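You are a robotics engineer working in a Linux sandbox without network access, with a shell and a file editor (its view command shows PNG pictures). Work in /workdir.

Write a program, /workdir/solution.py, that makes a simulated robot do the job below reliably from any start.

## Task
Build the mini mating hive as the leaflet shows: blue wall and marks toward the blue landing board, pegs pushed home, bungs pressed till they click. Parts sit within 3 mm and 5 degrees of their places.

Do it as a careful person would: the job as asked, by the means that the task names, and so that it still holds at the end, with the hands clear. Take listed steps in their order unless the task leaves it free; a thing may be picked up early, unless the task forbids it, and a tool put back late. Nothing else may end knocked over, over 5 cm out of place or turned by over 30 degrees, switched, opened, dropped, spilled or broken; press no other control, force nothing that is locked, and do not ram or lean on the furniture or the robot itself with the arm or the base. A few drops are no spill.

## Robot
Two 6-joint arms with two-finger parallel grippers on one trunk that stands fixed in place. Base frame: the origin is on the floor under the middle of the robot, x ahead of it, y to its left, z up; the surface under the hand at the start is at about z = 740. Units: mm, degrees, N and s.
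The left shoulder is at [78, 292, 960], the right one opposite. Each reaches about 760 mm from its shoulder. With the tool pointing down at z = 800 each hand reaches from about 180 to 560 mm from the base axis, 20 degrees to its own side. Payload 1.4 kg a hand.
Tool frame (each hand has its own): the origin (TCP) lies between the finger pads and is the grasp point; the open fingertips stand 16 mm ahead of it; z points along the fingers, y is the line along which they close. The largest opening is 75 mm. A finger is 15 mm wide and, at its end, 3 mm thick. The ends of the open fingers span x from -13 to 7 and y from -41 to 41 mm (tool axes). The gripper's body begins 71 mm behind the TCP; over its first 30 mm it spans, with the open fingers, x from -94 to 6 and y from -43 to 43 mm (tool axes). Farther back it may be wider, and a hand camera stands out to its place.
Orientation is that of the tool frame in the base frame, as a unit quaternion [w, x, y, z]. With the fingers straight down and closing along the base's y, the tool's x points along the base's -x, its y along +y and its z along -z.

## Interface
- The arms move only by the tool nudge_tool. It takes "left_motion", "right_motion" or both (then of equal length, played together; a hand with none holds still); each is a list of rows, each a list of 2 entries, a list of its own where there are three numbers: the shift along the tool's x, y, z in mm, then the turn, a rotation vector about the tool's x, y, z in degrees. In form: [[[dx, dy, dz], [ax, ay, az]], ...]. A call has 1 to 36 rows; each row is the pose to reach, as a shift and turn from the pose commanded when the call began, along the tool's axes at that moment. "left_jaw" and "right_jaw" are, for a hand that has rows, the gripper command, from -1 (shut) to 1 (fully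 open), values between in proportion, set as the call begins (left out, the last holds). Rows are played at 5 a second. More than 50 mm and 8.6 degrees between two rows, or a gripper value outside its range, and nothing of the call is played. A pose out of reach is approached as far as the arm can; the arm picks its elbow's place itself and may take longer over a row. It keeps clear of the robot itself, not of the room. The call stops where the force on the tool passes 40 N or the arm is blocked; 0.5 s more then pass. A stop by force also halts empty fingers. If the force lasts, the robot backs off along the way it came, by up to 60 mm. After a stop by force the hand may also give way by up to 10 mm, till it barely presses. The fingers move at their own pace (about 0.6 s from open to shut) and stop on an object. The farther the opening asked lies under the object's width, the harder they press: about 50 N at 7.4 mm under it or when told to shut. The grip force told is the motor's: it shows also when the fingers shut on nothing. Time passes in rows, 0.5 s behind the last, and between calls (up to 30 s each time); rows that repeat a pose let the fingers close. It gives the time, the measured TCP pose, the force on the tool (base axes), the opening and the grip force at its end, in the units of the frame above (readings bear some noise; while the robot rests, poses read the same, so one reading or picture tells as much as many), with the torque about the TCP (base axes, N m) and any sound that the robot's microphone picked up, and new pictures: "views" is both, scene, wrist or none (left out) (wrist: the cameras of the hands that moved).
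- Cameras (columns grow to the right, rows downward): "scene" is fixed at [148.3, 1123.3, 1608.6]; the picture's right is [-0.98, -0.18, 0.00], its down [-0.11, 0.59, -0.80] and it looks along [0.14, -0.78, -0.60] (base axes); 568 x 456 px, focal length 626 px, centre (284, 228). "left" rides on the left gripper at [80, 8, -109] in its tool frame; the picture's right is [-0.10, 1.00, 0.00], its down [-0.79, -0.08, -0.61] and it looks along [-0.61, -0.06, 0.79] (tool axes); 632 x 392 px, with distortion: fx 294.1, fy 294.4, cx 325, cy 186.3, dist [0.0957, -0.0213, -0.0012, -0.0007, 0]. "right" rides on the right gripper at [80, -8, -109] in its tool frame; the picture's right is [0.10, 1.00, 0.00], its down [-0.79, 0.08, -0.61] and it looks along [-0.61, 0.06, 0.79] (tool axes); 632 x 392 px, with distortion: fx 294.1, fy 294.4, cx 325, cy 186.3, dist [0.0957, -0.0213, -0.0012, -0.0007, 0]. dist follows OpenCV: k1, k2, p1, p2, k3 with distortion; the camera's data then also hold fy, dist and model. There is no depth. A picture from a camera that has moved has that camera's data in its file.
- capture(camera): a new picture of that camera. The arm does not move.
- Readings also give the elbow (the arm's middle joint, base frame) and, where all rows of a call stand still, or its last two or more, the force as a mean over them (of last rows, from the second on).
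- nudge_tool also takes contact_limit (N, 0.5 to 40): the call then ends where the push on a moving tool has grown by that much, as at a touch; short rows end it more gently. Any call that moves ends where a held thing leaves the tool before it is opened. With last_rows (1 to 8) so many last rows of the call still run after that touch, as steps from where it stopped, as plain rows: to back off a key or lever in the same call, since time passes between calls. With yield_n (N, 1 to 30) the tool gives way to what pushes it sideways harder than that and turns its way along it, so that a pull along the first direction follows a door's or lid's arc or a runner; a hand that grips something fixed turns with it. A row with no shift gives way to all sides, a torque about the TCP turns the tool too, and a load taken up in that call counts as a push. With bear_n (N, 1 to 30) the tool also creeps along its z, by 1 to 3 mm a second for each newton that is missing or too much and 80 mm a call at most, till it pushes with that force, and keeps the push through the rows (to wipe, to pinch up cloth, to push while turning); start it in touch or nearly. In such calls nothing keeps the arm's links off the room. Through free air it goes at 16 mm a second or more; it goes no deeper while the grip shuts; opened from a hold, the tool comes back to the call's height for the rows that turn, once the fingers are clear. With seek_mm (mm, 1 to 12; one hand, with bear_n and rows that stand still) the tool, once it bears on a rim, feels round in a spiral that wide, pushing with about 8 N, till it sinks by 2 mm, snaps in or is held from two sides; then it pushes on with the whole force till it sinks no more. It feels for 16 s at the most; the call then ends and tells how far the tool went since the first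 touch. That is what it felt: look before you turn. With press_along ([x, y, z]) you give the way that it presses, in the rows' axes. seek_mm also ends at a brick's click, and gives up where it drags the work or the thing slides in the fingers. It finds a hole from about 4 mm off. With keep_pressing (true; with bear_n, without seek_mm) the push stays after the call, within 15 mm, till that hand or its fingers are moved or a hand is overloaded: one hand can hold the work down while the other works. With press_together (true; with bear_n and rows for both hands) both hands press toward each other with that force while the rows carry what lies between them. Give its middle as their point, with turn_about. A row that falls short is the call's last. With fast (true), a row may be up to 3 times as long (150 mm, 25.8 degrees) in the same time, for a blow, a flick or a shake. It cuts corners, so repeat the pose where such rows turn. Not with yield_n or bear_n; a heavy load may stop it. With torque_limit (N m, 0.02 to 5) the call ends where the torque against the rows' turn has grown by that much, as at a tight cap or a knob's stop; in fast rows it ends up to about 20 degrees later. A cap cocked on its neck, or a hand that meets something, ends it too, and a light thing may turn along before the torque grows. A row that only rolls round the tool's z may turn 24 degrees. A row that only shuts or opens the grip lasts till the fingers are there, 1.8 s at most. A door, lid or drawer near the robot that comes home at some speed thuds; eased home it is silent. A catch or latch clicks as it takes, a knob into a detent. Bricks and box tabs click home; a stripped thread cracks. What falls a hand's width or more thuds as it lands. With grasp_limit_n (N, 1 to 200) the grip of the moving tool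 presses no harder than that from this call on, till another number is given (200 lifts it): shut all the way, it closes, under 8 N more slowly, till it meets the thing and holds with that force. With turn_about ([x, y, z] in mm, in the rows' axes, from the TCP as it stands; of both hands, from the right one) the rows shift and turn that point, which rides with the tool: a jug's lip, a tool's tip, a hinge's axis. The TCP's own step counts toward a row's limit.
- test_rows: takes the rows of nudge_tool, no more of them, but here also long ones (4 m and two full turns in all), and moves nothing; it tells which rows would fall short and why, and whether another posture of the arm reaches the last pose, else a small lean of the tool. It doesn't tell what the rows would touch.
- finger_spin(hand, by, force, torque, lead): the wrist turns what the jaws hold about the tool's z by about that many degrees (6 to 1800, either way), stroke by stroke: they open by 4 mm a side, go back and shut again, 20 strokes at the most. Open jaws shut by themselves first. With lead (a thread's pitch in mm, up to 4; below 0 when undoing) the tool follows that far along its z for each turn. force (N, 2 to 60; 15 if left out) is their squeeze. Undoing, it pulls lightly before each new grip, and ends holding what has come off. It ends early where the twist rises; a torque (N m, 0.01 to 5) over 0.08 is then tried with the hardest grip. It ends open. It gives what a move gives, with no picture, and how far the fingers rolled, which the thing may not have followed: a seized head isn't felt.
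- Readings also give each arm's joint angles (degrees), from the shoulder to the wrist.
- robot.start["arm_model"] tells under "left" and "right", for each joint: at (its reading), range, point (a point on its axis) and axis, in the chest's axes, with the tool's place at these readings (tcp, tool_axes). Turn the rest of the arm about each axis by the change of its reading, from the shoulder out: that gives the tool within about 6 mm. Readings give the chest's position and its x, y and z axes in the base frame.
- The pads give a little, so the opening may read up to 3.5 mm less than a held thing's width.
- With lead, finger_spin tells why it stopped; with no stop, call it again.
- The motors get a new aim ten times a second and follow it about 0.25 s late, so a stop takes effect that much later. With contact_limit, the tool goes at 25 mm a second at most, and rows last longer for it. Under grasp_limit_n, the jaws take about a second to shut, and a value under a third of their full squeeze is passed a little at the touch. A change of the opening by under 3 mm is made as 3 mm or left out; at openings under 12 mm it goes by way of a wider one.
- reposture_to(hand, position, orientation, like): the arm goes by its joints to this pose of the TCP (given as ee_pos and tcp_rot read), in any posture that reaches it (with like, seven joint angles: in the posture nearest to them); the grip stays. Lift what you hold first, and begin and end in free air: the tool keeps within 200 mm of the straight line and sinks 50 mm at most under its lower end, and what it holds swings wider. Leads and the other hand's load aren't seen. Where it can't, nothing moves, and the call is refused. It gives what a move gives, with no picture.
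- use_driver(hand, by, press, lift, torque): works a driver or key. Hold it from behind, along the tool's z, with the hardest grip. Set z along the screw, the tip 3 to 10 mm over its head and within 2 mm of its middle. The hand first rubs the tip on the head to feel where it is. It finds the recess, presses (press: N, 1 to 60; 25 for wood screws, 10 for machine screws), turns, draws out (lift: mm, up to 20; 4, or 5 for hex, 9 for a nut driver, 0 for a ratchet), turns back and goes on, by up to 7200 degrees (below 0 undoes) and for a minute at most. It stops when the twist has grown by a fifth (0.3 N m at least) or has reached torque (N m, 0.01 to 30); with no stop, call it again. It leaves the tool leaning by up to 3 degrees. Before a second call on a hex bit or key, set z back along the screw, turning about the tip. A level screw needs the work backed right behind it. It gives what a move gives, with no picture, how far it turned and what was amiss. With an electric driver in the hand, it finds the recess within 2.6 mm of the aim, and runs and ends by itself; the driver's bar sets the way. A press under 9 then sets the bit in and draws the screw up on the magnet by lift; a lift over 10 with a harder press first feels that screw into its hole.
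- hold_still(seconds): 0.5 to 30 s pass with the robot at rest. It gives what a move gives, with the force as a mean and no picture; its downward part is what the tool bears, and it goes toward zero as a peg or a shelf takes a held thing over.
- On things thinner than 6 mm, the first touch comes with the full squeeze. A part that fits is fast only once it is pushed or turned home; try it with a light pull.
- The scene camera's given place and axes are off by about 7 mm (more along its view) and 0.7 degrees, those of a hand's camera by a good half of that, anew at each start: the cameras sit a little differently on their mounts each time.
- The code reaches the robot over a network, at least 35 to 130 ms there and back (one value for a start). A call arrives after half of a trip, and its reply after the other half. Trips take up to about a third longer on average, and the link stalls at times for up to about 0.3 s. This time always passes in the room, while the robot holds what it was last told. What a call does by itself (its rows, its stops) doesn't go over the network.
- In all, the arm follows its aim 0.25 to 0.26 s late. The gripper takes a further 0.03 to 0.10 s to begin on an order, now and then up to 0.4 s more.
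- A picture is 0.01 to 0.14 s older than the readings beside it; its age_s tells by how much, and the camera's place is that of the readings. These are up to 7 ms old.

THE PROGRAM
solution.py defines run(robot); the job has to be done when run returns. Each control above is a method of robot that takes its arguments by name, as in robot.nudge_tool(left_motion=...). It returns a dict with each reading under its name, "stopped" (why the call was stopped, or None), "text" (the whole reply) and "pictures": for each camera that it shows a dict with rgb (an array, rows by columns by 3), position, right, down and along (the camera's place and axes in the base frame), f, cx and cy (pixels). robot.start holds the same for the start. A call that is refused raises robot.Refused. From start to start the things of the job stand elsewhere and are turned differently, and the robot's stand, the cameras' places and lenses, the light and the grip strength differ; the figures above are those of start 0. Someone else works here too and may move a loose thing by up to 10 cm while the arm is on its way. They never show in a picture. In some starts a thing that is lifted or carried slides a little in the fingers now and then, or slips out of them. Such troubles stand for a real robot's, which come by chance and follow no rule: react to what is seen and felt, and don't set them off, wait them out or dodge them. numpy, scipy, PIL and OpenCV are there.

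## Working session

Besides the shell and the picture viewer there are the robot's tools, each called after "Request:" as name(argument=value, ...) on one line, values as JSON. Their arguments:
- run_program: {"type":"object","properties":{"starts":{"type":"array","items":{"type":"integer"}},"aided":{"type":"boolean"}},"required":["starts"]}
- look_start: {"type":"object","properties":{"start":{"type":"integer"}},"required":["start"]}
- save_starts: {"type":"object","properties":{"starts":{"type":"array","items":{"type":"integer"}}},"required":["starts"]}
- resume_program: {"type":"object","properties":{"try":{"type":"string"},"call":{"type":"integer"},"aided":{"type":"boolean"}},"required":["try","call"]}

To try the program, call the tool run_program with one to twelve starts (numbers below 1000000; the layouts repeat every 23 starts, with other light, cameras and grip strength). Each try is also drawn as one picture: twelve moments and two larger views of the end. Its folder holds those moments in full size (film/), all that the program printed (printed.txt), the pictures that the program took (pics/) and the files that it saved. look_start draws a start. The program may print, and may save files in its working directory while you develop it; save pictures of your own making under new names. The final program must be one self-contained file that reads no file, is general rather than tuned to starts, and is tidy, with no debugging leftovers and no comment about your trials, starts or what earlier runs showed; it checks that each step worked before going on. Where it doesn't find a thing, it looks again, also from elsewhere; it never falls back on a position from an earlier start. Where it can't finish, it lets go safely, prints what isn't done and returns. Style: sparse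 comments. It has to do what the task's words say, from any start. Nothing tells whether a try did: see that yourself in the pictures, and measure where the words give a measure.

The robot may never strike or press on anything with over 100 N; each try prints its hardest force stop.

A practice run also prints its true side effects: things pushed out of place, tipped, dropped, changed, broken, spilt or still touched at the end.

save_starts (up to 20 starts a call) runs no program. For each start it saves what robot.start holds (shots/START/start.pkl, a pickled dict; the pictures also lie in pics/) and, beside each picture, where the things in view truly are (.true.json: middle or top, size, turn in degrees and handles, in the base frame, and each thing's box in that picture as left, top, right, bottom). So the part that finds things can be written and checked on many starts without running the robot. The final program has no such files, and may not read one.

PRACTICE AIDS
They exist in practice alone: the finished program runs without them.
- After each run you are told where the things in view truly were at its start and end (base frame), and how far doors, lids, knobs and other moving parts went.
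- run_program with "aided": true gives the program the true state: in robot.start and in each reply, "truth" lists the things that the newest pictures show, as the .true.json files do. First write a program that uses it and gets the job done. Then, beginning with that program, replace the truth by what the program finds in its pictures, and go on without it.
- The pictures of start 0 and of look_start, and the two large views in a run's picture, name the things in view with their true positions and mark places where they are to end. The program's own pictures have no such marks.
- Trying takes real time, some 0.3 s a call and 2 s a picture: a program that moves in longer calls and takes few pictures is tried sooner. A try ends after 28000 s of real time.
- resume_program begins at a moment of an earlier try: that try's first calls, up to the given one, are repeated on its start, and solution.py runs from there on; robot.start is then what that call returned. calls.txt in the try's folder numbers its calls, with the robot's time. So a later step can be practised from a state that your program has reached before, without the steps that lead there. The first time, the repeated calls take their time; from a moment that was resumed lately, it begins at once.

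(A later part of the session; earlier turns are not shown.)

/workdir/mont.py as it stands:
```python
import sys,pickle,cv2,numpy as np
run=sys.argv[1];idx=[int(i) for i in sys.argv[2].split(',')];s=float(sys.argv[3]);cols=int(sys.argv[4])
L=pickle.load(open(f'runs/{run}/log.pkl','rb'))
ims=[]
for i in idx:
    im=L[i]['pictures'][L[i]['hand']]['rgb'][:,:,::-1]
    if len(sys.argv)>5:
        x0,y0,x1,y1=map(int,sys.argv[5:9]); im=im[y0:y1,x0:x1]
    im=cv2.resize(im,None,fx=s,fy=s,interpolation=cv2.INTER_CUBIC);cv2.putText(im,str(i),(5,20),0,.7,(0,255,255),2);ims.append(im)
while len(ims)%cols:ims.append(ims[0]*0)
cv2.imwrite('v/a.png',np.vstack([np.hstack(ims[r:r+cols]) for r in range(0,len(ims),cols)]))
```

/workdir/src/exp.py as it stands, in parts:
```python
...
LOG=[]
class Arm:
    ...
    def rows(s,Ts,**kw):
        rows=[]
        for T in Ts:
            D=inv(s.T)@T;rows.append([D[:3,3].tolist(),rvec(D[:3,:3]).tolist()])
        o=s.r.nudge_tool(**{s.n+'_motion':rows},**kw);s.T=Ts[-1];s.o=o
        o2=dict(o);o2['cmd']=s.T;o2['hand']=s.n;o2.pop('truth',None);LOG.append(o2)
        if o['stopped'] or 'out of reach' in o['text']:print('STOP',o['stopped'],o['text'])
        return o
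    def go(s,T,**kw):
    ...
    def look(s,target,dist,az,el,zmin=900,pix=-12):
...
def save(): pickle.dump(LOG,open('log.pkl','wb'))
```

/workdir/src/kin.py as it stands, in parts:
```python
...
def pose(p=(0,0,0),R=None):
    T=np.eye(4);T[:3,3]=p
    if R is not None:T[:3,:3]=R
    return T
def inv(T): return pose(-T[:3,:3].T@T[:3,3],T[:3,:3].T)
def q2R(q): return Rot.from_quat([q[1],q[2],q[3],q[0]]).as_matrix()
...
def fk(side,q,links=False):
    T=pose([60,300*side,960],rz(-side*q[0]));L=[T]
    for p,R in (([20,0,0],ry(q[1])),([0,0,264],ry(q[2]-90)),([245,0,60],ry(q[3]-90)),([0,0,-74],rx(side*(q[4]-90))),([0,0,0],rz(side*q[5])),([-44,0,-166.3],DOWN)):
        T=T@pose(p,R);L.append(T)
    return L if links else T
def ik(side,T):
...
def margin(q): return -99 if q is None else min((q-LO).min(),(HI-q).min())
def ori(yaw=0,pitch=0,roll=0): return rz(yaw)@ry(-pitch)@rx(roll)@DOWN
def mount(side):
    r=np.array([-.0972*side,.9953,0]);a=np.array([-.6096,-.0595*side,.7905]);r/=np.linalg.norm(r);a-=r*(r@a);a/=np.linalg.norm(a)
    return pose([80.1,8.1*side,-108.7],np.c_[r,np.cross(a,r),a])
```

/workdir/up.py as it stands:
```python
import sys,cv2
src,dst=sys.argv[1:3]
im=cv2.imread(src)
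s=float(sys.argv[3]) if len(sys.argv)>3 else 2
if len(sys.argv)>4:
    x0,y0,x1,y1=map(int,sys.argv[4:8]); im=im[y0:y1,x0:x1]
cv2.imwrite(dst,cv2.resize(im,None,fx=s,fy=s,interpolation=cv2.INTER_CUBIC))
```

View /workdir/v/a.png

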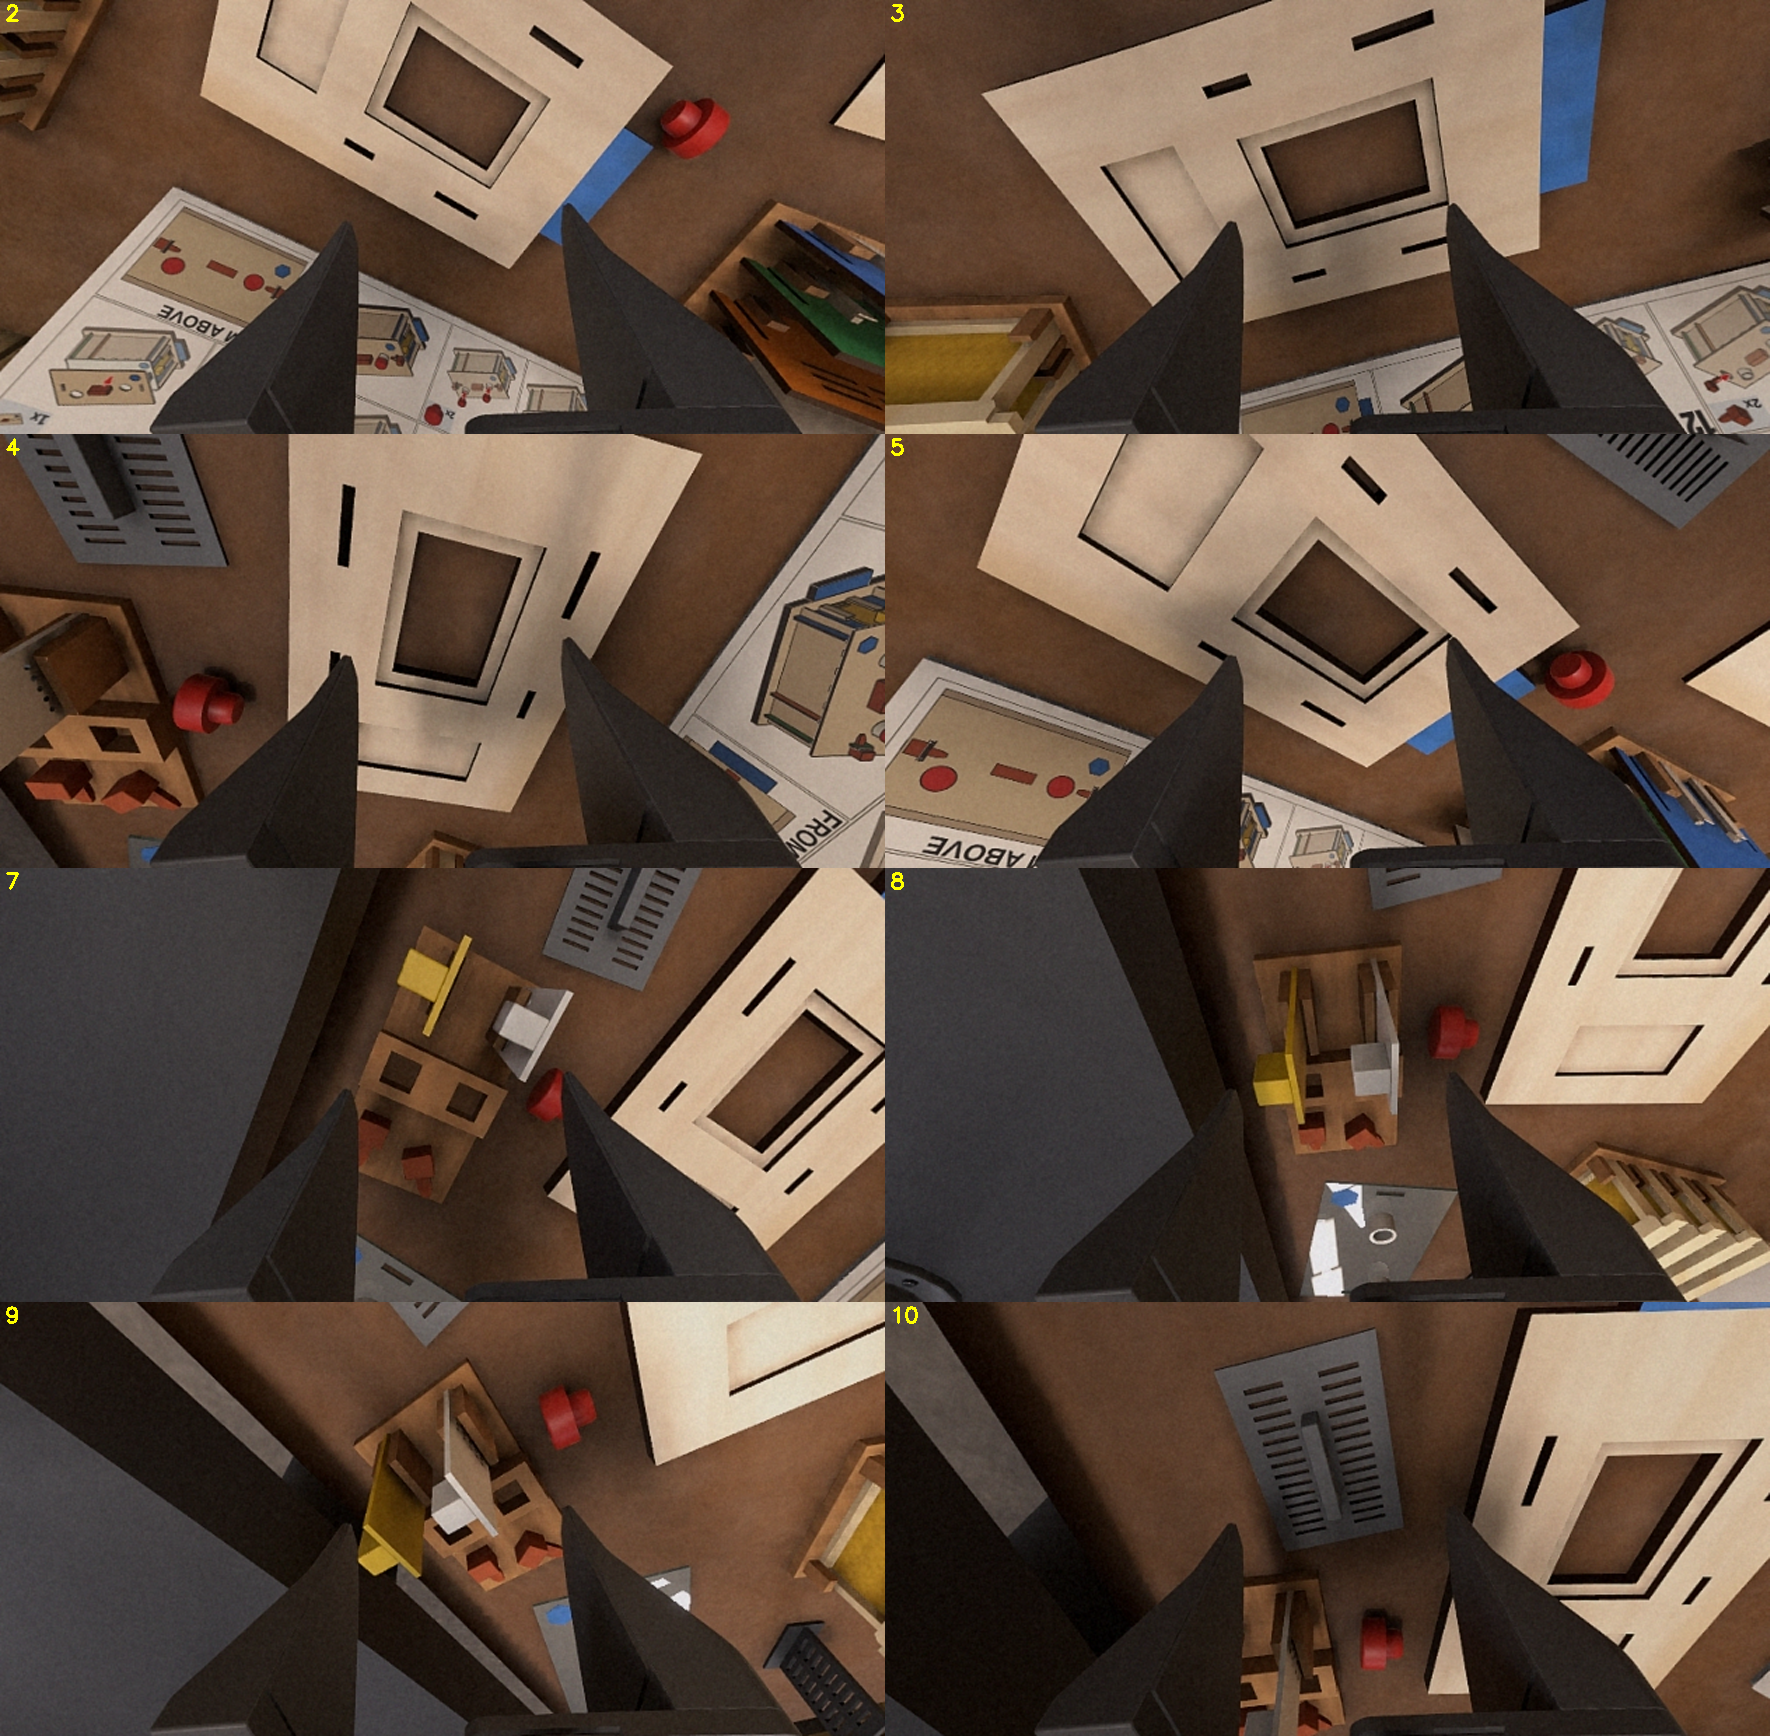

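```bash
cd /workdir; python3 mont.py 005_start1 12,14,15,16,17,18 1.4 2 0 0 632 310
```

```text
(no output)
```

View /workdir/v/a.png

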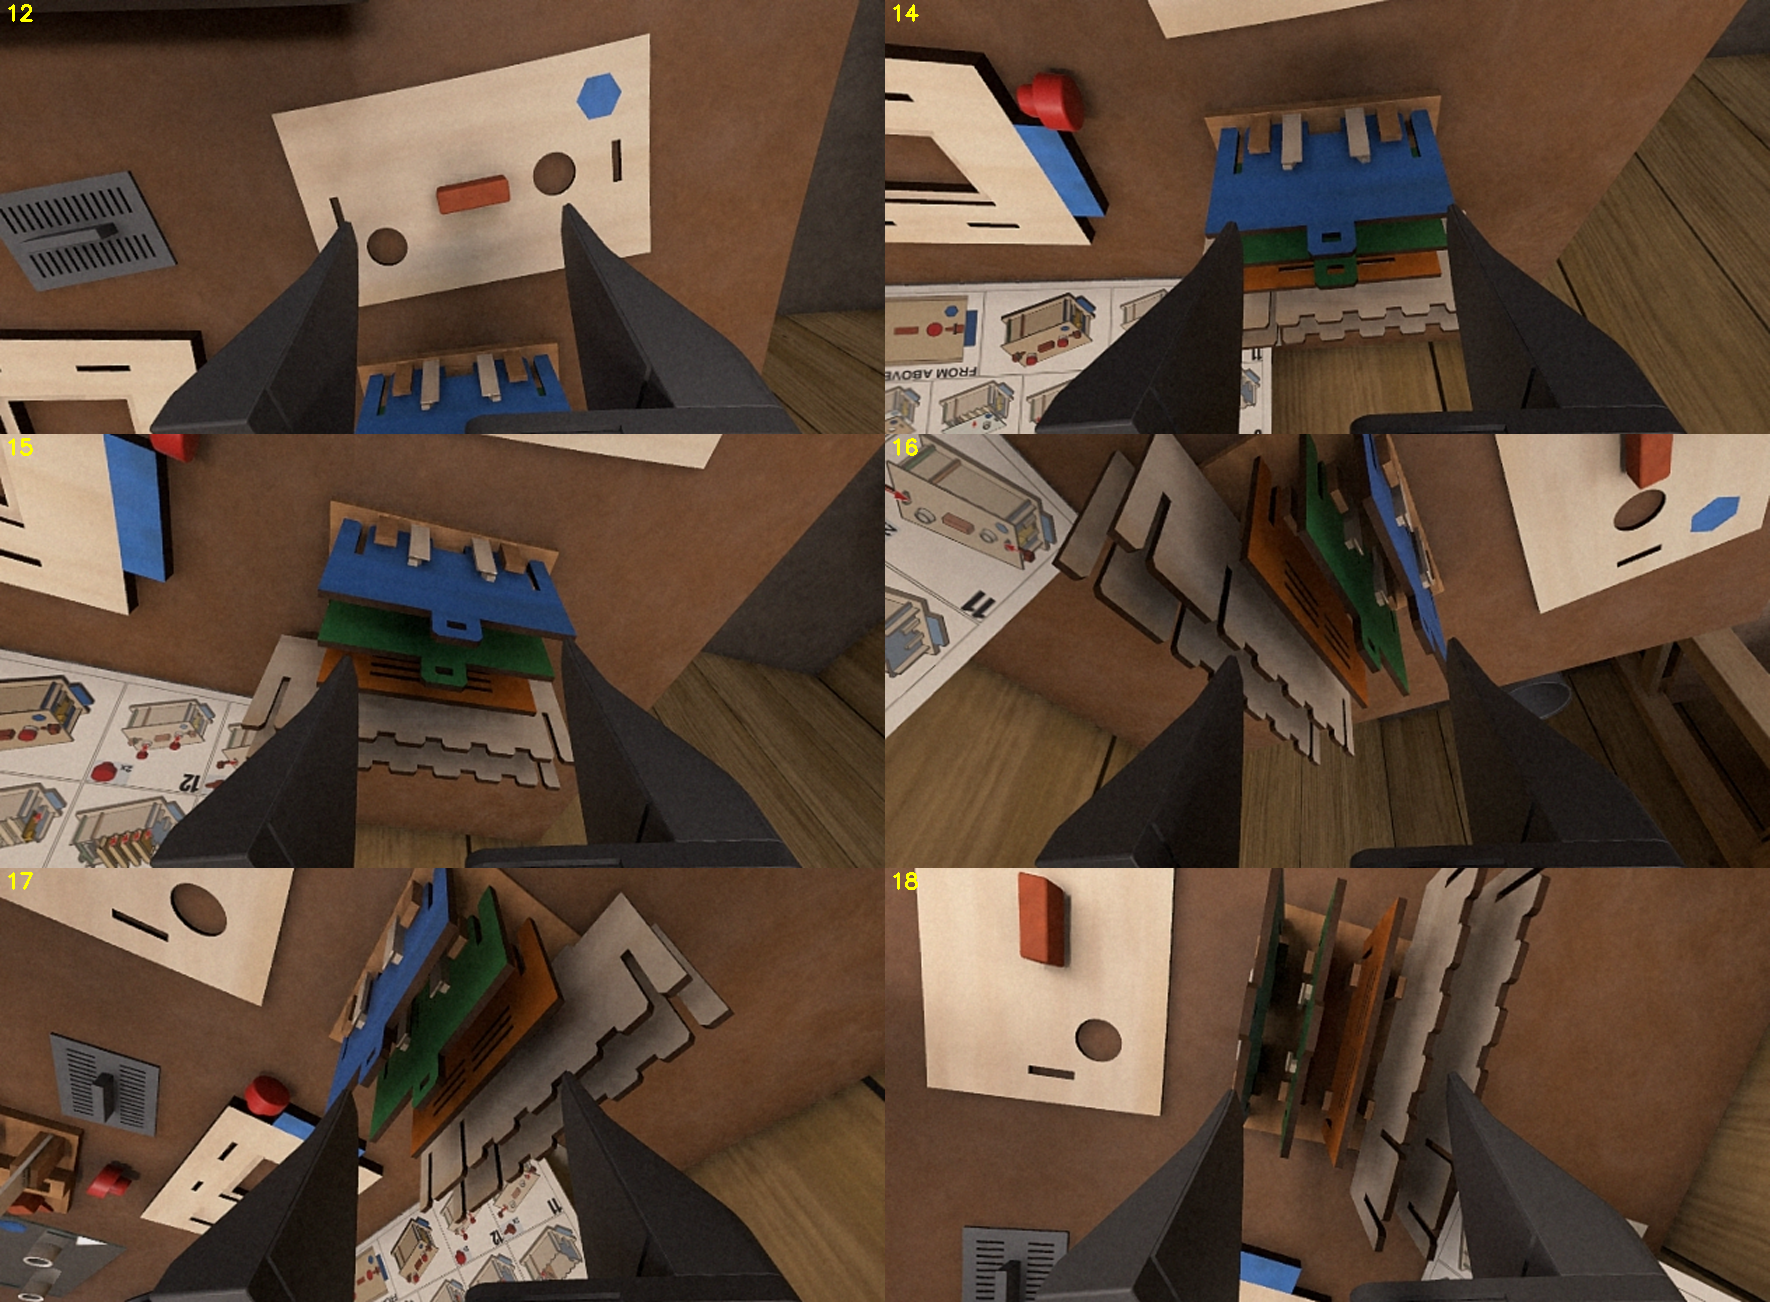

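```bash
cd /workdir
cat > src/t2.py <<'E'
def run(robot):
    L=Arm(robot,'left');R=Arm(robot,'right')
    t=time.time();tr={}
    for th in robot.start['truth']: tr.setdefault(th['name'],[]).append(np.array(th['centre']))
    F=tr['hive floor'][0];rng=np.random.default_rng(int(F[0]+F[1]))
    def park(A): A.go(pose([280,450*A.side,980],ori()))
    def lk(A,*a,**k):
        o=A.look(*a,**k)
        if o: print(len(LOG)-1,A.n,a[1:],np.round(a[0]),np.round(A.T[:3,3]))
    for A,B in ((L,R),(R,L)):
        park(B);A.go(pose([300,150*A.side,980],ori()))
        n=0
        for k in range(3000):
            T=pose([F[0]+rng.uniform(-200,60),F[1]+rng.uniform(-150,150),rng.uniform(920,1000)],ori(rng.uniform(-120,120),rng.uniform(-35,35),rng.uniform(-20,20)))
            q=ik(A.side,T)
            if margin(q)<3: continue
            C=inv(T@mount(A.side))@[*F,1];u=C[:2]/C[2]*294
            if abs(u[0])>120 or not -110<u[1]<-30: continue
            q0=ik(A.side,A.T)
            if min(min((fk(A.side,q0+(q-q0)*a)@[x,y,z,1])[2] for x,y,z in [(0,41,16),(0,-41,16),(-94,43,-71),(-94,-43,-71)]) for a in np.linspace(0,1,10))<885: continue
            A.go(T,views='wrist');n+=1
            if n==12:break
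        A.go(pose([F[0]-60,F[1]+80*A.side,930],ori(0,15)))
        for ax in range(3):
            for st in [1]*6+[-1]*10:
                d=np.zeros(3);d[ax]=st;A.rows([pose(d)@A.T])
        A.go(pose([300,150*A.side,980],ori()))
    for nm in ('mini frame','feeder cup','feeder ladder','inner cover'):
        c=tr[nm][0]
        for az,el in ((0,50),(-60,50),(60,50),(0,75)): lk(R,c,270,az,el,zmin=860,pix=12)
    print(time.time()-t)
    save()
E
cat src/kin.py src/exp.py src/t2.py > solution.py
```

```text
(no output)
```

Request:
run_program(starts=[15,21,35,36], aided=true)

```text
start 15: the program ran to its end; ended at 205 s after 139 calls; force stops 0; side effects: none; picture: runs/006_start15/film.png
truly, at the start (base frame, mm): hive floor middle [495.0, 130.0, 747.0], turned -90.0 degrees; long side wall middle [611.0, 448.0, 807.0], turned -78.0 degrees; long side wall middle [643.0, 455.0, 807.0], turned -78.0 degrees; entrance wall middle [511.0, 426.0, 811.0], turned -78.0 degrees; vent wall middle [543.0, 433.0, 811.0], turned -78.0 degrees; feeder partition middle [578.0, 441.0, 800.0], turned -78.0 degrees; floor screen middle [340.0, 241.0, 750.0], turned -76.0 degrees; feeder cup middle [611.0, -237.0, 788.0], turned 123.0 degrees; feeder ladder middle [514.0, -317.0, 789.0], turned -85.0 degrees; mini frame middle [527.0, -95.0, 788.0], turned -85.0 degrees; mini frame middle [565.0, -91.0, 788.0], turned -85.0 degrees; mini frame middle [603.0, -88.0, 788.0], turned -85.0 degrees; mini frame middle [641.0, -85.0, 788.0], turned -85.0 degrees; entrance slide middle [352.0, -52.0, 744.0], turned 99.0 degrees; vent slide middle [287.0, 182.0, 752.0], turned -133.0 degrees; inner cover middle [355.0, -260.0, 751.0], turned 90.0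 degrees
truly, at the end (base frame, mm): hive floor middle [495.0, 130.0, 747.0], turned -90.0 degrees; long side wall middle [611.0, 448.0, 807.0], turned -78.0 degrees; long side wall middle [643.0, 455.0, 807.0], turned -78.0 degrees; entrance wall middle [511.0, 426.0, 811.0], turned -78.0 degrees; vent wall middle [543.0, 433.0, 811.0], turned -78.0 degrees; feeder partition middle [578.0, 441.0, 800.0], turned -78.0 degrees; floor screen middle [340.0, 241.0, 750.0], turned -76.0 degrees; feeder cup middle [611.0, -237.0, 788.0], turned 123.0 degrees; feeder ladder middle [514.0, -317.0, 789.0], turned -85.0 degrees; mini frame middle [527.0, -95.0, 788.0], turned -85.0 degrees; mini frame middle [603.0, -88.0, 788.0], turned -85.0 degrees; mini frame middle [641.0, -85.0, 788.0], turned -85.0 degrees; entrance slide middle [352.0, -52.0, 744.0], turned 99.0 degrees; vent slide middle [287.0, 182.0, 752.0], turned -133.0 degrees; inner cover middle [355.0, -260.0, 751.0], turned 90.0 degrees; hive lid middle [348.0, 435.0, 753.0], turned -90.0 degrees
unreachable [435.  50. 930.] None
127 right (270, 0, 50) [527. -95. 788.] [431. -95. 884.]
128 right (270, -60, 50) [527. -95. 788.] [481. -10. 884.]
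129 right (270, 60, 50) [527. -95. 788.] [ 479. -178.  884.]
130 right (270, 0, 75) [527. -95. 788.] [481. -66. 919.]
no view [ 611. -237.  788.] 270 0 50
131 right (270, -60, 50) [ 611. -237.  788.] [ 565. -152.  884.]
132 right (270, 60, 50) [ 611. -237.  788.] [ 564. -321.  884.]
133 right (270, 0, 75) [ 611. -237.  788.] [ 575. -206.  922.]
134 right (270, 0, 50) [ 514. -317.  789.] [ 418. -317.  885.]
135 right (270, -60, 50) [ 514. -317.  789.] [ 466. -233.  885.]
136 right (270, 60, 50) [ 514. -317.  789.] [ 466. -400.  885.]
137 right (270, 0, 75) [ 514. -317.  789.] [ 475. -305.  919.]
no view [ 355. -260.  751.] 270 0 50
no view [ 355. -260.  751.] 270 -60 50
no view [ 355. -260.  751.] 270 60 50
138 right (270, 0, 75) [ 355. -260.  751.] [ 289. -260.  877.]
242.86229395866394

start 21: the program ran to its end; ended at 210 s after 140 calls; force stops 0; side effects: none; picture: runs/006_start21/film.png
truly, at the start (base frame, mm): hive floor middle [462.0, 163.0, 747.0], turned -91.0 degrees; long side wall middle [529.0, 497.0, 807.0], turned -92.0 degrees; long side wall middle [562.0, 496.0, 807.0], turned -92.0 degrees; entrance wall middle [426.0, 501.0, 811.0], turned -92.0 degrees; vent wall middle [459.0, 500.0, 811.0], turned -92.0 degrees; feeder partition middle [496.0, 498.0, 800.0], turned -92.0 degrees; floor screen middle [292.0, 272.0, 750.0], turned -79.0 degrees; feeder cup middle [498.0, -224.0, 788.0], turned -6.0 degrees; feeder ladder middle [399.0, -333.0, 789.0], turned -19.0 degrees; mini frame middle [453.0, -89.0, 788.0], turned -83.0 degrees; mini frame middle [491.0, -84.0, 788.0], turned -83.0 degrees; mini frame middle [528.0, -79.0, 788.0], turned -83.0 degrees; mini frame middle [566.0, -75.0, 788.0], turned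 -83.0 degrees; entrance slide middle [265.0, 174.0, 798.0], turned -93.0 degrees; vent slide middle [311.0, 171.0, 798.0], turned -93.0 degrees; inner cover middle [341.0, -139.0, 751.0], turned -91.0 degrees
truly, at the end (base frame, mm): hive floor middle [462.0, 163.0, 747.0], turned -91.0 degrees; long side wall middle [529.0, 497.0, 807.0], turned -92.0 degrees; long side wall middle [562.0, 496.0, 807.0], turned -92.0 degrees; entrance wall middle [426.0, 501.0, 811.0], turned -92.0 degrees; vent wall middle [459.0, 500.0, 811.0], turned -92.0 degrees; feeder partition middle [496.0, 498.0, 800.0], turned -92.0 degrees; floor screen middle [292.0, 272.0, 750.0], turned -79.0 degrees; feeder cup middle [498.0, -224.0, 788.0], turned -6.0 degrees; feeder ladder middle [399.0, -333.0, 789.0], turned -19.0 degrees; mini frame middle [453.0, -89.0, 788.0], turned -83.0 degrees; mini frame middle [491.0, -84.0, 788.0], turned -83.0 degrees; mini frame middle [528.0, -79.0, 788.0], turned -83.0 degrees; mini frame middle [566.0, -75.0, 788.0], turned -83.0 degrees; entrance slide middle [265.0, 174.0, 798.0], turned -93.0 degrees; vent slide middle [311.0, 171.0, 798.0], turned -93.0 degrees; inner cover middle [341.0, -139.0, 751.0], turned -91.0 degrees
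unreachable [402.  83. 930.] None
127 right (270, 0, 50) [453. -89. 788.] [357. -89. 884.]
128 right (270, -60, 50) [453. -89. 788.] [405.  -5. 884.]
129 right (270, 60, 50) [453. -89. 788.] [ 405. -172.  884.]
130 right (270, 0, 75) [453. -89. 788.] [408. -82. 916.]
131 right (270, 0, 50) [ 498. -224.  788.] [ 402. -224.  884.]
132 right (270, -60, 50) [ 498. -224.  788.] [ 450. -140.  884.]
133 right (270, 60, 50) [ 498. -224.  788.] [ 450. -307.  884.]
134 right (270, 0, 75) [ 498. -224.  788.] [ 452. -195.  919.]
135 right (270, 0, 50) [ 399. -333.  789.] [ 303. -333.  885.]
136 right (270, -60, 50) [ 399. -333.  789.] [ 351. -249.  885.]
137 right (270, 60, 50) [ 399. -333.  789.] [ 351. -416.  885.]
138 right (270, 0, 75) [ 399. -333.  789.] [ 354. -340.  917.]
no view [ 341. -139.  751.] 270 0 50
no view [ 341. -139.  751.] 270 -60 50
no view [ 341. -139.  751.] 270 60 50
139 right (270, 0, 75) [ 341. -139.  751.] [ 275. -139.  877.]
252.862149477005

start 35: the program ran to its end; ended at 189 s after 137 calls; force stops 0; side effects: none; picture: runs/006_start35/film.png
truly, at the start (base frame, mm): hive floor middle [508.0, 74.0, 747.0], turned -96.0 degrees; long side wall middle [577.0, 410.0, 807.0], turned -85.0 degrees; long side wall middle [610.0, 413.0, 807.0], turned -85.0 degrees; entrance wall middle [475.0, 401.0, 811.0], turned -85.0 degrees; vent wall middle [508.0, 404.0, 811.0], turned -85.0 degrees; feeder partition middle [544.0, 407.0, 800.0], turned -85.0 degrees; floor screen middle [344.0, 184.0, 750.0], turned -85.0 degrees; feeder cup middle [597.0, -323.0, 788.0], turned -56.0 degrees; feeder ladder middle [674.0, 3.0, 789.0], turned 105.0 degrees; mini frame middle [494.0, -193.0, 788.0], turned -81.0 degrees;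 mini frame middle [531.0, -188.0, 788.0], turned -81.0 degrees; mini frame middle [569.0, -182.0, 788.0], turned -81.0 degrees; mini frame middle [607.0, -176.0, 788.0], turned -81.0 degrees; entrance slide middle [282.0, 126.0, 744.0], turned 144.0 degrees; vent slide middle [366.0, 117.0, 745.0], turned 73.0 degrees; inner cover middle [356.0, -240.0, 751.0], turned -90.0 degrees
truly, at the end (base frame, mm): hive floor middle [508.0, 74.0, 747.0], turned -96.0 degrees; long side wall middle [577.0, 410.0, 807.0], turned -85.0 degrees; long side wall middle [610.0, 413.0, 807.0], turned -85.0 degrees; entrance wall middle [475.0, 401.0, 811.0], turned -85.0 degrees; vent wall middle [508.0, 404.0, 811.0], turned -85.0 degrees; feeder partition middle [544.0, 407.0, 800.0], turned -85.0 degrees; floor screen middle [344.0, 184.0, 750.0], turned -85.0 degrees; feeder ladder middle [674.0, 3.0, 789.0], turned 105.0 degrees; mini frame middle [494.0, -193.0, 788.0], turned -81.0 degrees; mini frame middle [531.0, -188.0, 788.0], turned -81.0 degrees; mini frame middle [569.0, -182.0, 788.0], turned -81.0 degrees; mini frame middle [607.0, -176.0, 788.0], turned -81.0 degrees; entrance slide middle [282.0, 126.0, 744.0], turned 144.0 degrees; vent slide middle [366.0, 117.0, 745.0], turned 73.0 degrees; inner cover middle [356.0, -240.0, 751.0], turned -90.0 degrees; hive lid middle [353.0, 411.0, 753.0], turned -90.0 degrees
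128 right (270, 0, 50) [ 494. -193.  788.] [ 398. -193.  884.]
129 right (270, -60, 50) [ 494. -193.  788.] [ 446. -109.  884.]
130 right (270, 60, 50) [ 494. -193.  788.] [ 446. -276.  884.]
131 right (270, 0, 75) [ 494. -193.  788.] [ 452. -183.  917.]
132 right (270, 0, 50) [ 597. -323.  788.] [ 501. -323.  884.]
133 right (270, -60, 50) [ 597. -323.  788.] [ 551. -238.  884.]
134 right (270, 60, 50) [ 597. -323.  788.] [ 550. -407.  884.]
135 right (270, 0, 75) [ 597. -323.  788.] [ 561. -292.  922.]
no view [674.   3. 789.] 270 0 50
no view [674.   3. 789.] 270 -60 50
no view [674.   3. 789.] 270 60 50
no view [674.   3. 789.] 270 0 75
no view [ 356. -240.  751.] 270 0 50
no view [ 356. -240.  751.] 270 -60 50
no view [ 356. -240.  751.] 270 60 50
136 right (270, 0, 75) [ 356. -240.  751.] [ 290. -240.  877.]
223.19762015342712

start 36: the program ran to its end; ended at 202 s after 137 calls; force stops 0; side effects: none; picture: runs/006_start36/film.png
truly, at the start (base frame, mm): hive floor middle [395.0, 30.0, 747.0], turned -90.0 degrees; long side wall middle [476.0, 306.0, 807.0], turned -90.0 degrees; long side wall middle [509.0, 306.0, 807.0], turned -90.0 degrees; entrance wall middle [373.0, 307.0, 811.0], turned -90.0 degrees; vent wall middle [406.0, 306.0, 811.0], turned -90.0 degrees; feeder partition middle [443.0, 306.0, 800.0], turned -90.0 degrees; floor screen middle [203.0, 128.0, 750.0], turned -85.0 degrees; feeder cup middle [560.0, -233.0, 788.0], turned 107.0 degrees; feeder ladder middle [660.0, -304.0, 789.0], turned -177.0 degrees; mini frame middle [375.0, -221.0, 788.0], turned -91.0 degrees; mini frame middle [413.0, -222.0, 788.0], turned -91.0 degrees; mini frame middle [451.0, -222.0, 788.0], turned -91.0 degrees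; mini frame middle [489.0, -223.0, 788.0], turned -91.0 degrees; entrance slide middle [190.0, 8.0, 798.0], turned -86.0 degrees; vent slide middle [236.0, 12.0, 798.0], turned -86.0 degrees; inner cover middle [232.0, -312.0, 751.0], turned -90.0 degrees
truly, at the end (base frame, mm): hive floor middle [395.0, 30.0, 747.0], turned -90.0 degrees; long side wall middle [476.0, 306.0, 807.0], turned -90.0 degrees; long side wall middle [509.0, 306.0, 807.0], turned -90.0 degrees; entrance wall middle [373.0, 307.0, 811.0], turned -90.0 degrees; vent wall middle [406.0, 306.0, 811.0], turned -90.0 degrees; feeder partition middle [443.0, 306.0, 800.0], turned -90.0 degrees; floor screen middle [203.0, 128.0, 750.0], turned -85.0 degrees; feeder cup middle [560.0, -233.0, 788.0], turned 107.0 degrees; feeder ladder middle [660.0, -304.0, 789.0], turned -177.0 degrees; mini frame middle [375.0, -221.0, 788.0], turned -91.0 degrees; mini frame middle [451.0, -222.0, 788.0], turned -91.0 degrees; mini frame middle [489.0, -223.0, 788.0], turned -91.0 degrees; entrance slide middle [190.0, 8.0, 798.0], turned -86.0 degrees; vent slide middle [236.0, 12.0, 798.0], turned -86.0 degrees; inner cover middle [232.0, -312.0, 751.0], turned -90.0 degrees; hive lid middle [255.0, 335.0, 753.0], turned -85.0 degrees
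128 right (270, 0, 50) [ 375. -221.  788.] [ 279. -221.  884.]
129 right (270, -60, 50) [ 375. -221.  788.] [ 327. -137.  884.]
130 right (270, 60, 50) [ 375. -221.  788.] [ 327. -304.  884.]
131 right (270, 0, 75) [ 375. -221.  788.] [ 329. -217.  916.]
132 right (270, 0, 50) [ 560. -233.  788.] [ 464. -233.  884.]
133 right (270, -60, 50) [ 560. -233.  788.] [ 512. -149.  884.]
134 right (270, 60, 50) [ 560. -233.  788.] [ 512. -316.  884.]
135 right (270, 0, 75) [ 560. -233.  788.] [ 521. -221.  918.]
no view [ 660. -304.  789.] 270 0 50
no view [ 660. -304.  789.] 270 -60 50
no view [ 660. -304.  789.] 270 60 50
no view [ 660. -304.  789.] 270 0 75
no view [ 232. -312.  751.] 270 0 50
no view [ 232. -312.  751.] 270 -60 50
no view [ 232. -312.  751.] 270 60 50
136 right (270, 0, 75) [ 232. -312.  751.] [ 166. -312.  877.]
240.44786930084229
```

```bash
cd /workdir; python3 mont.py 006_start15 127,128,131,132,134,135,137,138 1.4 2 0 0 632 310; python3 - <<'E'
import sys,pickle;sys.path.insert(0,'src')
from kin import *
np.set_printoptions(precision=2,suppress=True,linewidth=200)
L=pickle.load(open('runs/006_start35/log.pkl','rb'))
for i,o in enumerate(L[:62]):
    h=o['hand'];sd=1 if h=='left' else -1
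    T=pose(o[h+'_ee_pos'],q2R(o[h+'_tcp_rot']));q=np.delete(o[h+'_joint angles'],2);qc=ik(sd,o['cmd'])
    if i<15: print(i,h[0],q,q-qc,T[:3,3]-o['cmd'][:3,3],o[h+'_wrist_force'])
    elif i<31 or i>46: print(i,o['cmd'][:3,3],T[:3,3],q-qc,o[h+'_wrist_force'])
E
```

```text
0 r [-29.2   6.5  96.8  76.5  90.7 -28.7] [ 0.4  -0.33 -0.54  0.68  0.7   0.9 ] [-0.6  1.   3.9] [1.5, -0.4, 1.9]
1 l [27.8 11.  94.2 75.6 89.9 26.9] [-0.04  0.32  1.32 -0.84 -0.1  -0.94] [-1.6  1.3 -6.6] [0.4, 0.2, -2.1]
2 l [ 2.7 21.4 86.1 71.7 70.3 34. ] [ 0.1  -0.98  0.95  0.79  1.17 -0.93] [-7.54  3.39  0.57] [-5.2, -0.3, -0.9]
3 l [ 22.2  -9.7 117.8  40.8  81.1  18.1] [-0.67  0.94 -0.9   0.96 -0.99  0.77] [ 0.46  0.3  -0.5 ] [3.0, -0.4, 2.4]
4 l [ 13.4  39.4  60.4  72.3  80.3 -14.2] [ 0.04 -0.89  1.73 -1.2   0.99  0.54] [-0.74  2.78 -1.15] [-6.0, 1.0, -2.5]
5 l [ 13.1  44.9  51.4  76.9  71.1 -39.6] [ 0.53 -1.7   1.47 -1.1   1.12  0.84] [-1.01 -1.55  6.01] [-6.6, 0.3, -1.1]
6 l [ 10.5   8.9  95.4  66.3  69.9 -39.8] [ 0.49  0.97 -1.32  1.51  0.87 -0.14] [-0.43 -0.01 -0.03] [2.6, -0.3, 2.3]
7 l [ 5.2 44.7 58.4 79.8 63.7 94.4] [ 0.48 -1.76  2.21 -1.76  1.22 -0.79] [-3.01 -1.11  1.43] [-7.0, -1.2, -1.4]
8 l [ 10.6  25.7  82.4  72.3  67.9 -74.1] [-0.46  1.78 -1.02  0.93 -0.66  0.95] [-0.46  0.92 -6.23] [4.7, -0.3, 0.7]
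9 l [ 26.2  -1.4 114.1  45.8  81.9  34.7] [-0.59  0.84 -0.72  1.07 -0.93 -1.24] [-0.6   1.9  -1.44] [3.3, -0.4, 1.3]
10 l [32.8 17.8 84.6 70.1 83.9 -9.7] [-0.55 -1.02  1.06 -0.78 -0.97  0.81] [-1.46  0.2   1.45] [-3.8, 2.8, -2.5]
11 l [29.2 31.9 74.1 62.9 89.4 57. ] [ 0.4  -1.16  0.91  0.96 -0.74 -0.82] [-10.03   0.03   3.95] [-4.9, 2.3, -1.8]
12 l [17.4 11.4 93.  69.4 82.8 56.9] [ 0.12  1.28 -1.03 -0.48  0.74 -0.27] [ 6.74 -0.66 -2.67] [4.0, -2.1, 1.1]
13 l [22.7 39.8 61.5 76.6 82.8 88.3] [-0.35 -0.92  1.42 -1.44  0.3  -0.85] [1.68 3.22 0.1 ] [-4.4, 2.3, -1.1]
14 l [21.1 30.  78.7 59.2 94.4 21. ] [ 0.45  1.85 -1.23  1.35 -0.84  1.  ] [-3.6 -5.6 -7.5] [5.7, -3.2, 0.2]
15 [449. 154. 930.] [444.5 148.6 922.5] [ 0.5   1.63 -0.9   1.25 -0.82  0.85] [4.7, -1.5, -0.2]
16 [450. 154. 930.] [444.6 148.7 922.5] [ 0.55  1.41 -0.57  1.14 -0.81  0.89] [1.1, -2.6, -0.3]
17 [451. 154. 930.] [445.2 149.7 922.4] [ 0.5   1.19 -0.24  1.03 -0.8   0.84] [0.8, -1.4, 0.3]
18 [452. 154. 930.] [445.5 150.1 922.4] [ 0.45  0.97  0.1   0.93 -0.79  0.79] [-1.1, -0.5, -0.6]
19 [453. 154. 930.] [445.3 150.3 922.6] [ 0.49  0.75  0.44  0.82 -0.78  0.83] [-1.0, -0.1, -1.1]
20 [454. 154. 930.] [445.8 150.8 922.5] [ 0.44  0.62  0.67  0.81 -0.77  0.78] [-2.9, 0.6, -1.4]
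21 [453. 154. 930.] [445.9 150.9 922.7] [ 0.39  0.75  0.34  0.82 -0.78  0.73] [-0.6, 0.0, -1.1]
22 [452. 154. 930.] [446.  151.  922.8] [ 0.25  0.97 -0.    0.93 -0.79  0.69] [0.0, -1.4, -1.0]
23 [451. 154. 930.] [446.  151.  922.8] [ 0.2   1.19 -0.34  1.03 -0.8   0.64] [1.8, 0.1, -0.4]
24 [450. 154. 930.] [446.  151.  922.9] [ 0.15  1.41 -0.67  1.14 -0.81  0.59] [3.4, -2.0, 0.4]
25 [449. 154. 930.] [446.2 151.  923. ] [ 0.1   1.63 -0.9   1.15 -0.82  0.55] [4.4, -2.7, 1.4]
26 [448. 154. 930.] [445.5 151.3 922.2] [ 0.05  1.75 -1.03  1.15 -0.84  0.5 ] [5.4, -2.5, 1.5]
27 [447. 154. 930.] [444.7 151.8 920.8] [ 0.    1.97 -0.96  1.16 -0.75  0.45] [5.0, -2.7, 0.5]
28 [446. 154. 930.] [444.6 151.8 920.6] [-0.05  2.19 -1.19  1.16 -0.76  0.4 ] [5.6, -2.2, 0.0]
29 [445. 154. 930.] [443.2 152.1 920. ] [ 0.01  2.11 -1.01  1.06 -0.77  0.36] [5.9, -2.0, 1.4]
30 [444. 154. 930.] [442.5 151.9 919.5] [-0.04  2.23 -1.03  1.06 -0.78  0.31] [6.3, -3.1, 0.8]
47 [444. 150. 931.] [440.3 152.3 920.9] [-0.46  1.1   0.59  0.22 -0.91 -0.3 ] [1.2, -0.2, -1.0]
48 [444. 150. 932.] [440.3 152.2 921. ] [-0.46  1.11  0.79  0.   -0.91 -0.3 ] [0.8, -0.3, -1.5]
49 [444. 150. 933.] [440.3 152.1 921.1] [-0.46  1.13  1.   -0.22 -0.81 -0.3 ] [1.3, -0.3, -1.9]
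50 [444. 150. 934.] [440.4 152.1 921.2] [-0.46  1.15  1.1  -0.44 -0.81 -0.3 ] [0.7, 0.0, -1.2]
51 [444. 150. 935.] [441.1 152.1 921.9] [-0.46  1.16  1.21 -0.66 -0.81 -0.3 ] [0.0, 1.3, -2.5]
52 [444. 150. 936.] [442.6 151.4 923.7] [-0.46  1.18  1.01 -0.78 -0.81 -0.3 ] [-0.5, 1.6, -1.9]
53 [444. 150. 935.] [442.6 151.4 923.8] [-0.46  1.16  0.81 -0.56 -0.81 -0.3 ] [0.3, -0.1, -1.4]
54 [444. 150. 934.] [442.6 151.2 924. ] [-0.36  1.05  0.6  -0.44 -0.81 -0.3 ] [0.1, 0.7, -2.6]
55 [444. 150. 933.] [442.7 151.2 924. ] [-0.36  1.03  0.4  -0.22 -0.81 -0.3 ] [0.3, -0.1, -1.6]
56 [444. 150. 932.] [442.7 151.2 924. ] [-0.36  1.01  0.19  0.   -0.81 -0.3 ] [0.4, 0.3, -0.7]
57 [444. 150. 931.] [442.7 151.1 924. ] [-0.36  1.   -0.01  0.22 -0.81 -0.3 ] [2.0, -0.7, -0.4]
58 [444. 150. 930.] [442.7 151.1 924.1] [-0.36  0.98 -0.21  0.44 -0.81 -0.3 ] [2.4, -0.2, 0.0]
59 [444. 150. 929.] [442.7 151.  924. ] [-0.36  0.96 -0.41  0.66 -0.81 -0.3 ] [2.7, -0.4, 0.4]
60 [444. 150. 928.] [442.8 151.  924.1] [-0.36  0.94 -0.51  0.88 -0.81 -0.3 ] [4.1, -2.1, 1.1]
61 [444. 150. 927.] [443.  150.9 923.6] [-0.36  0.92 -0.6   0.9  -0.81 -0.3 ] [3.2, -1.4, 0.8]
```

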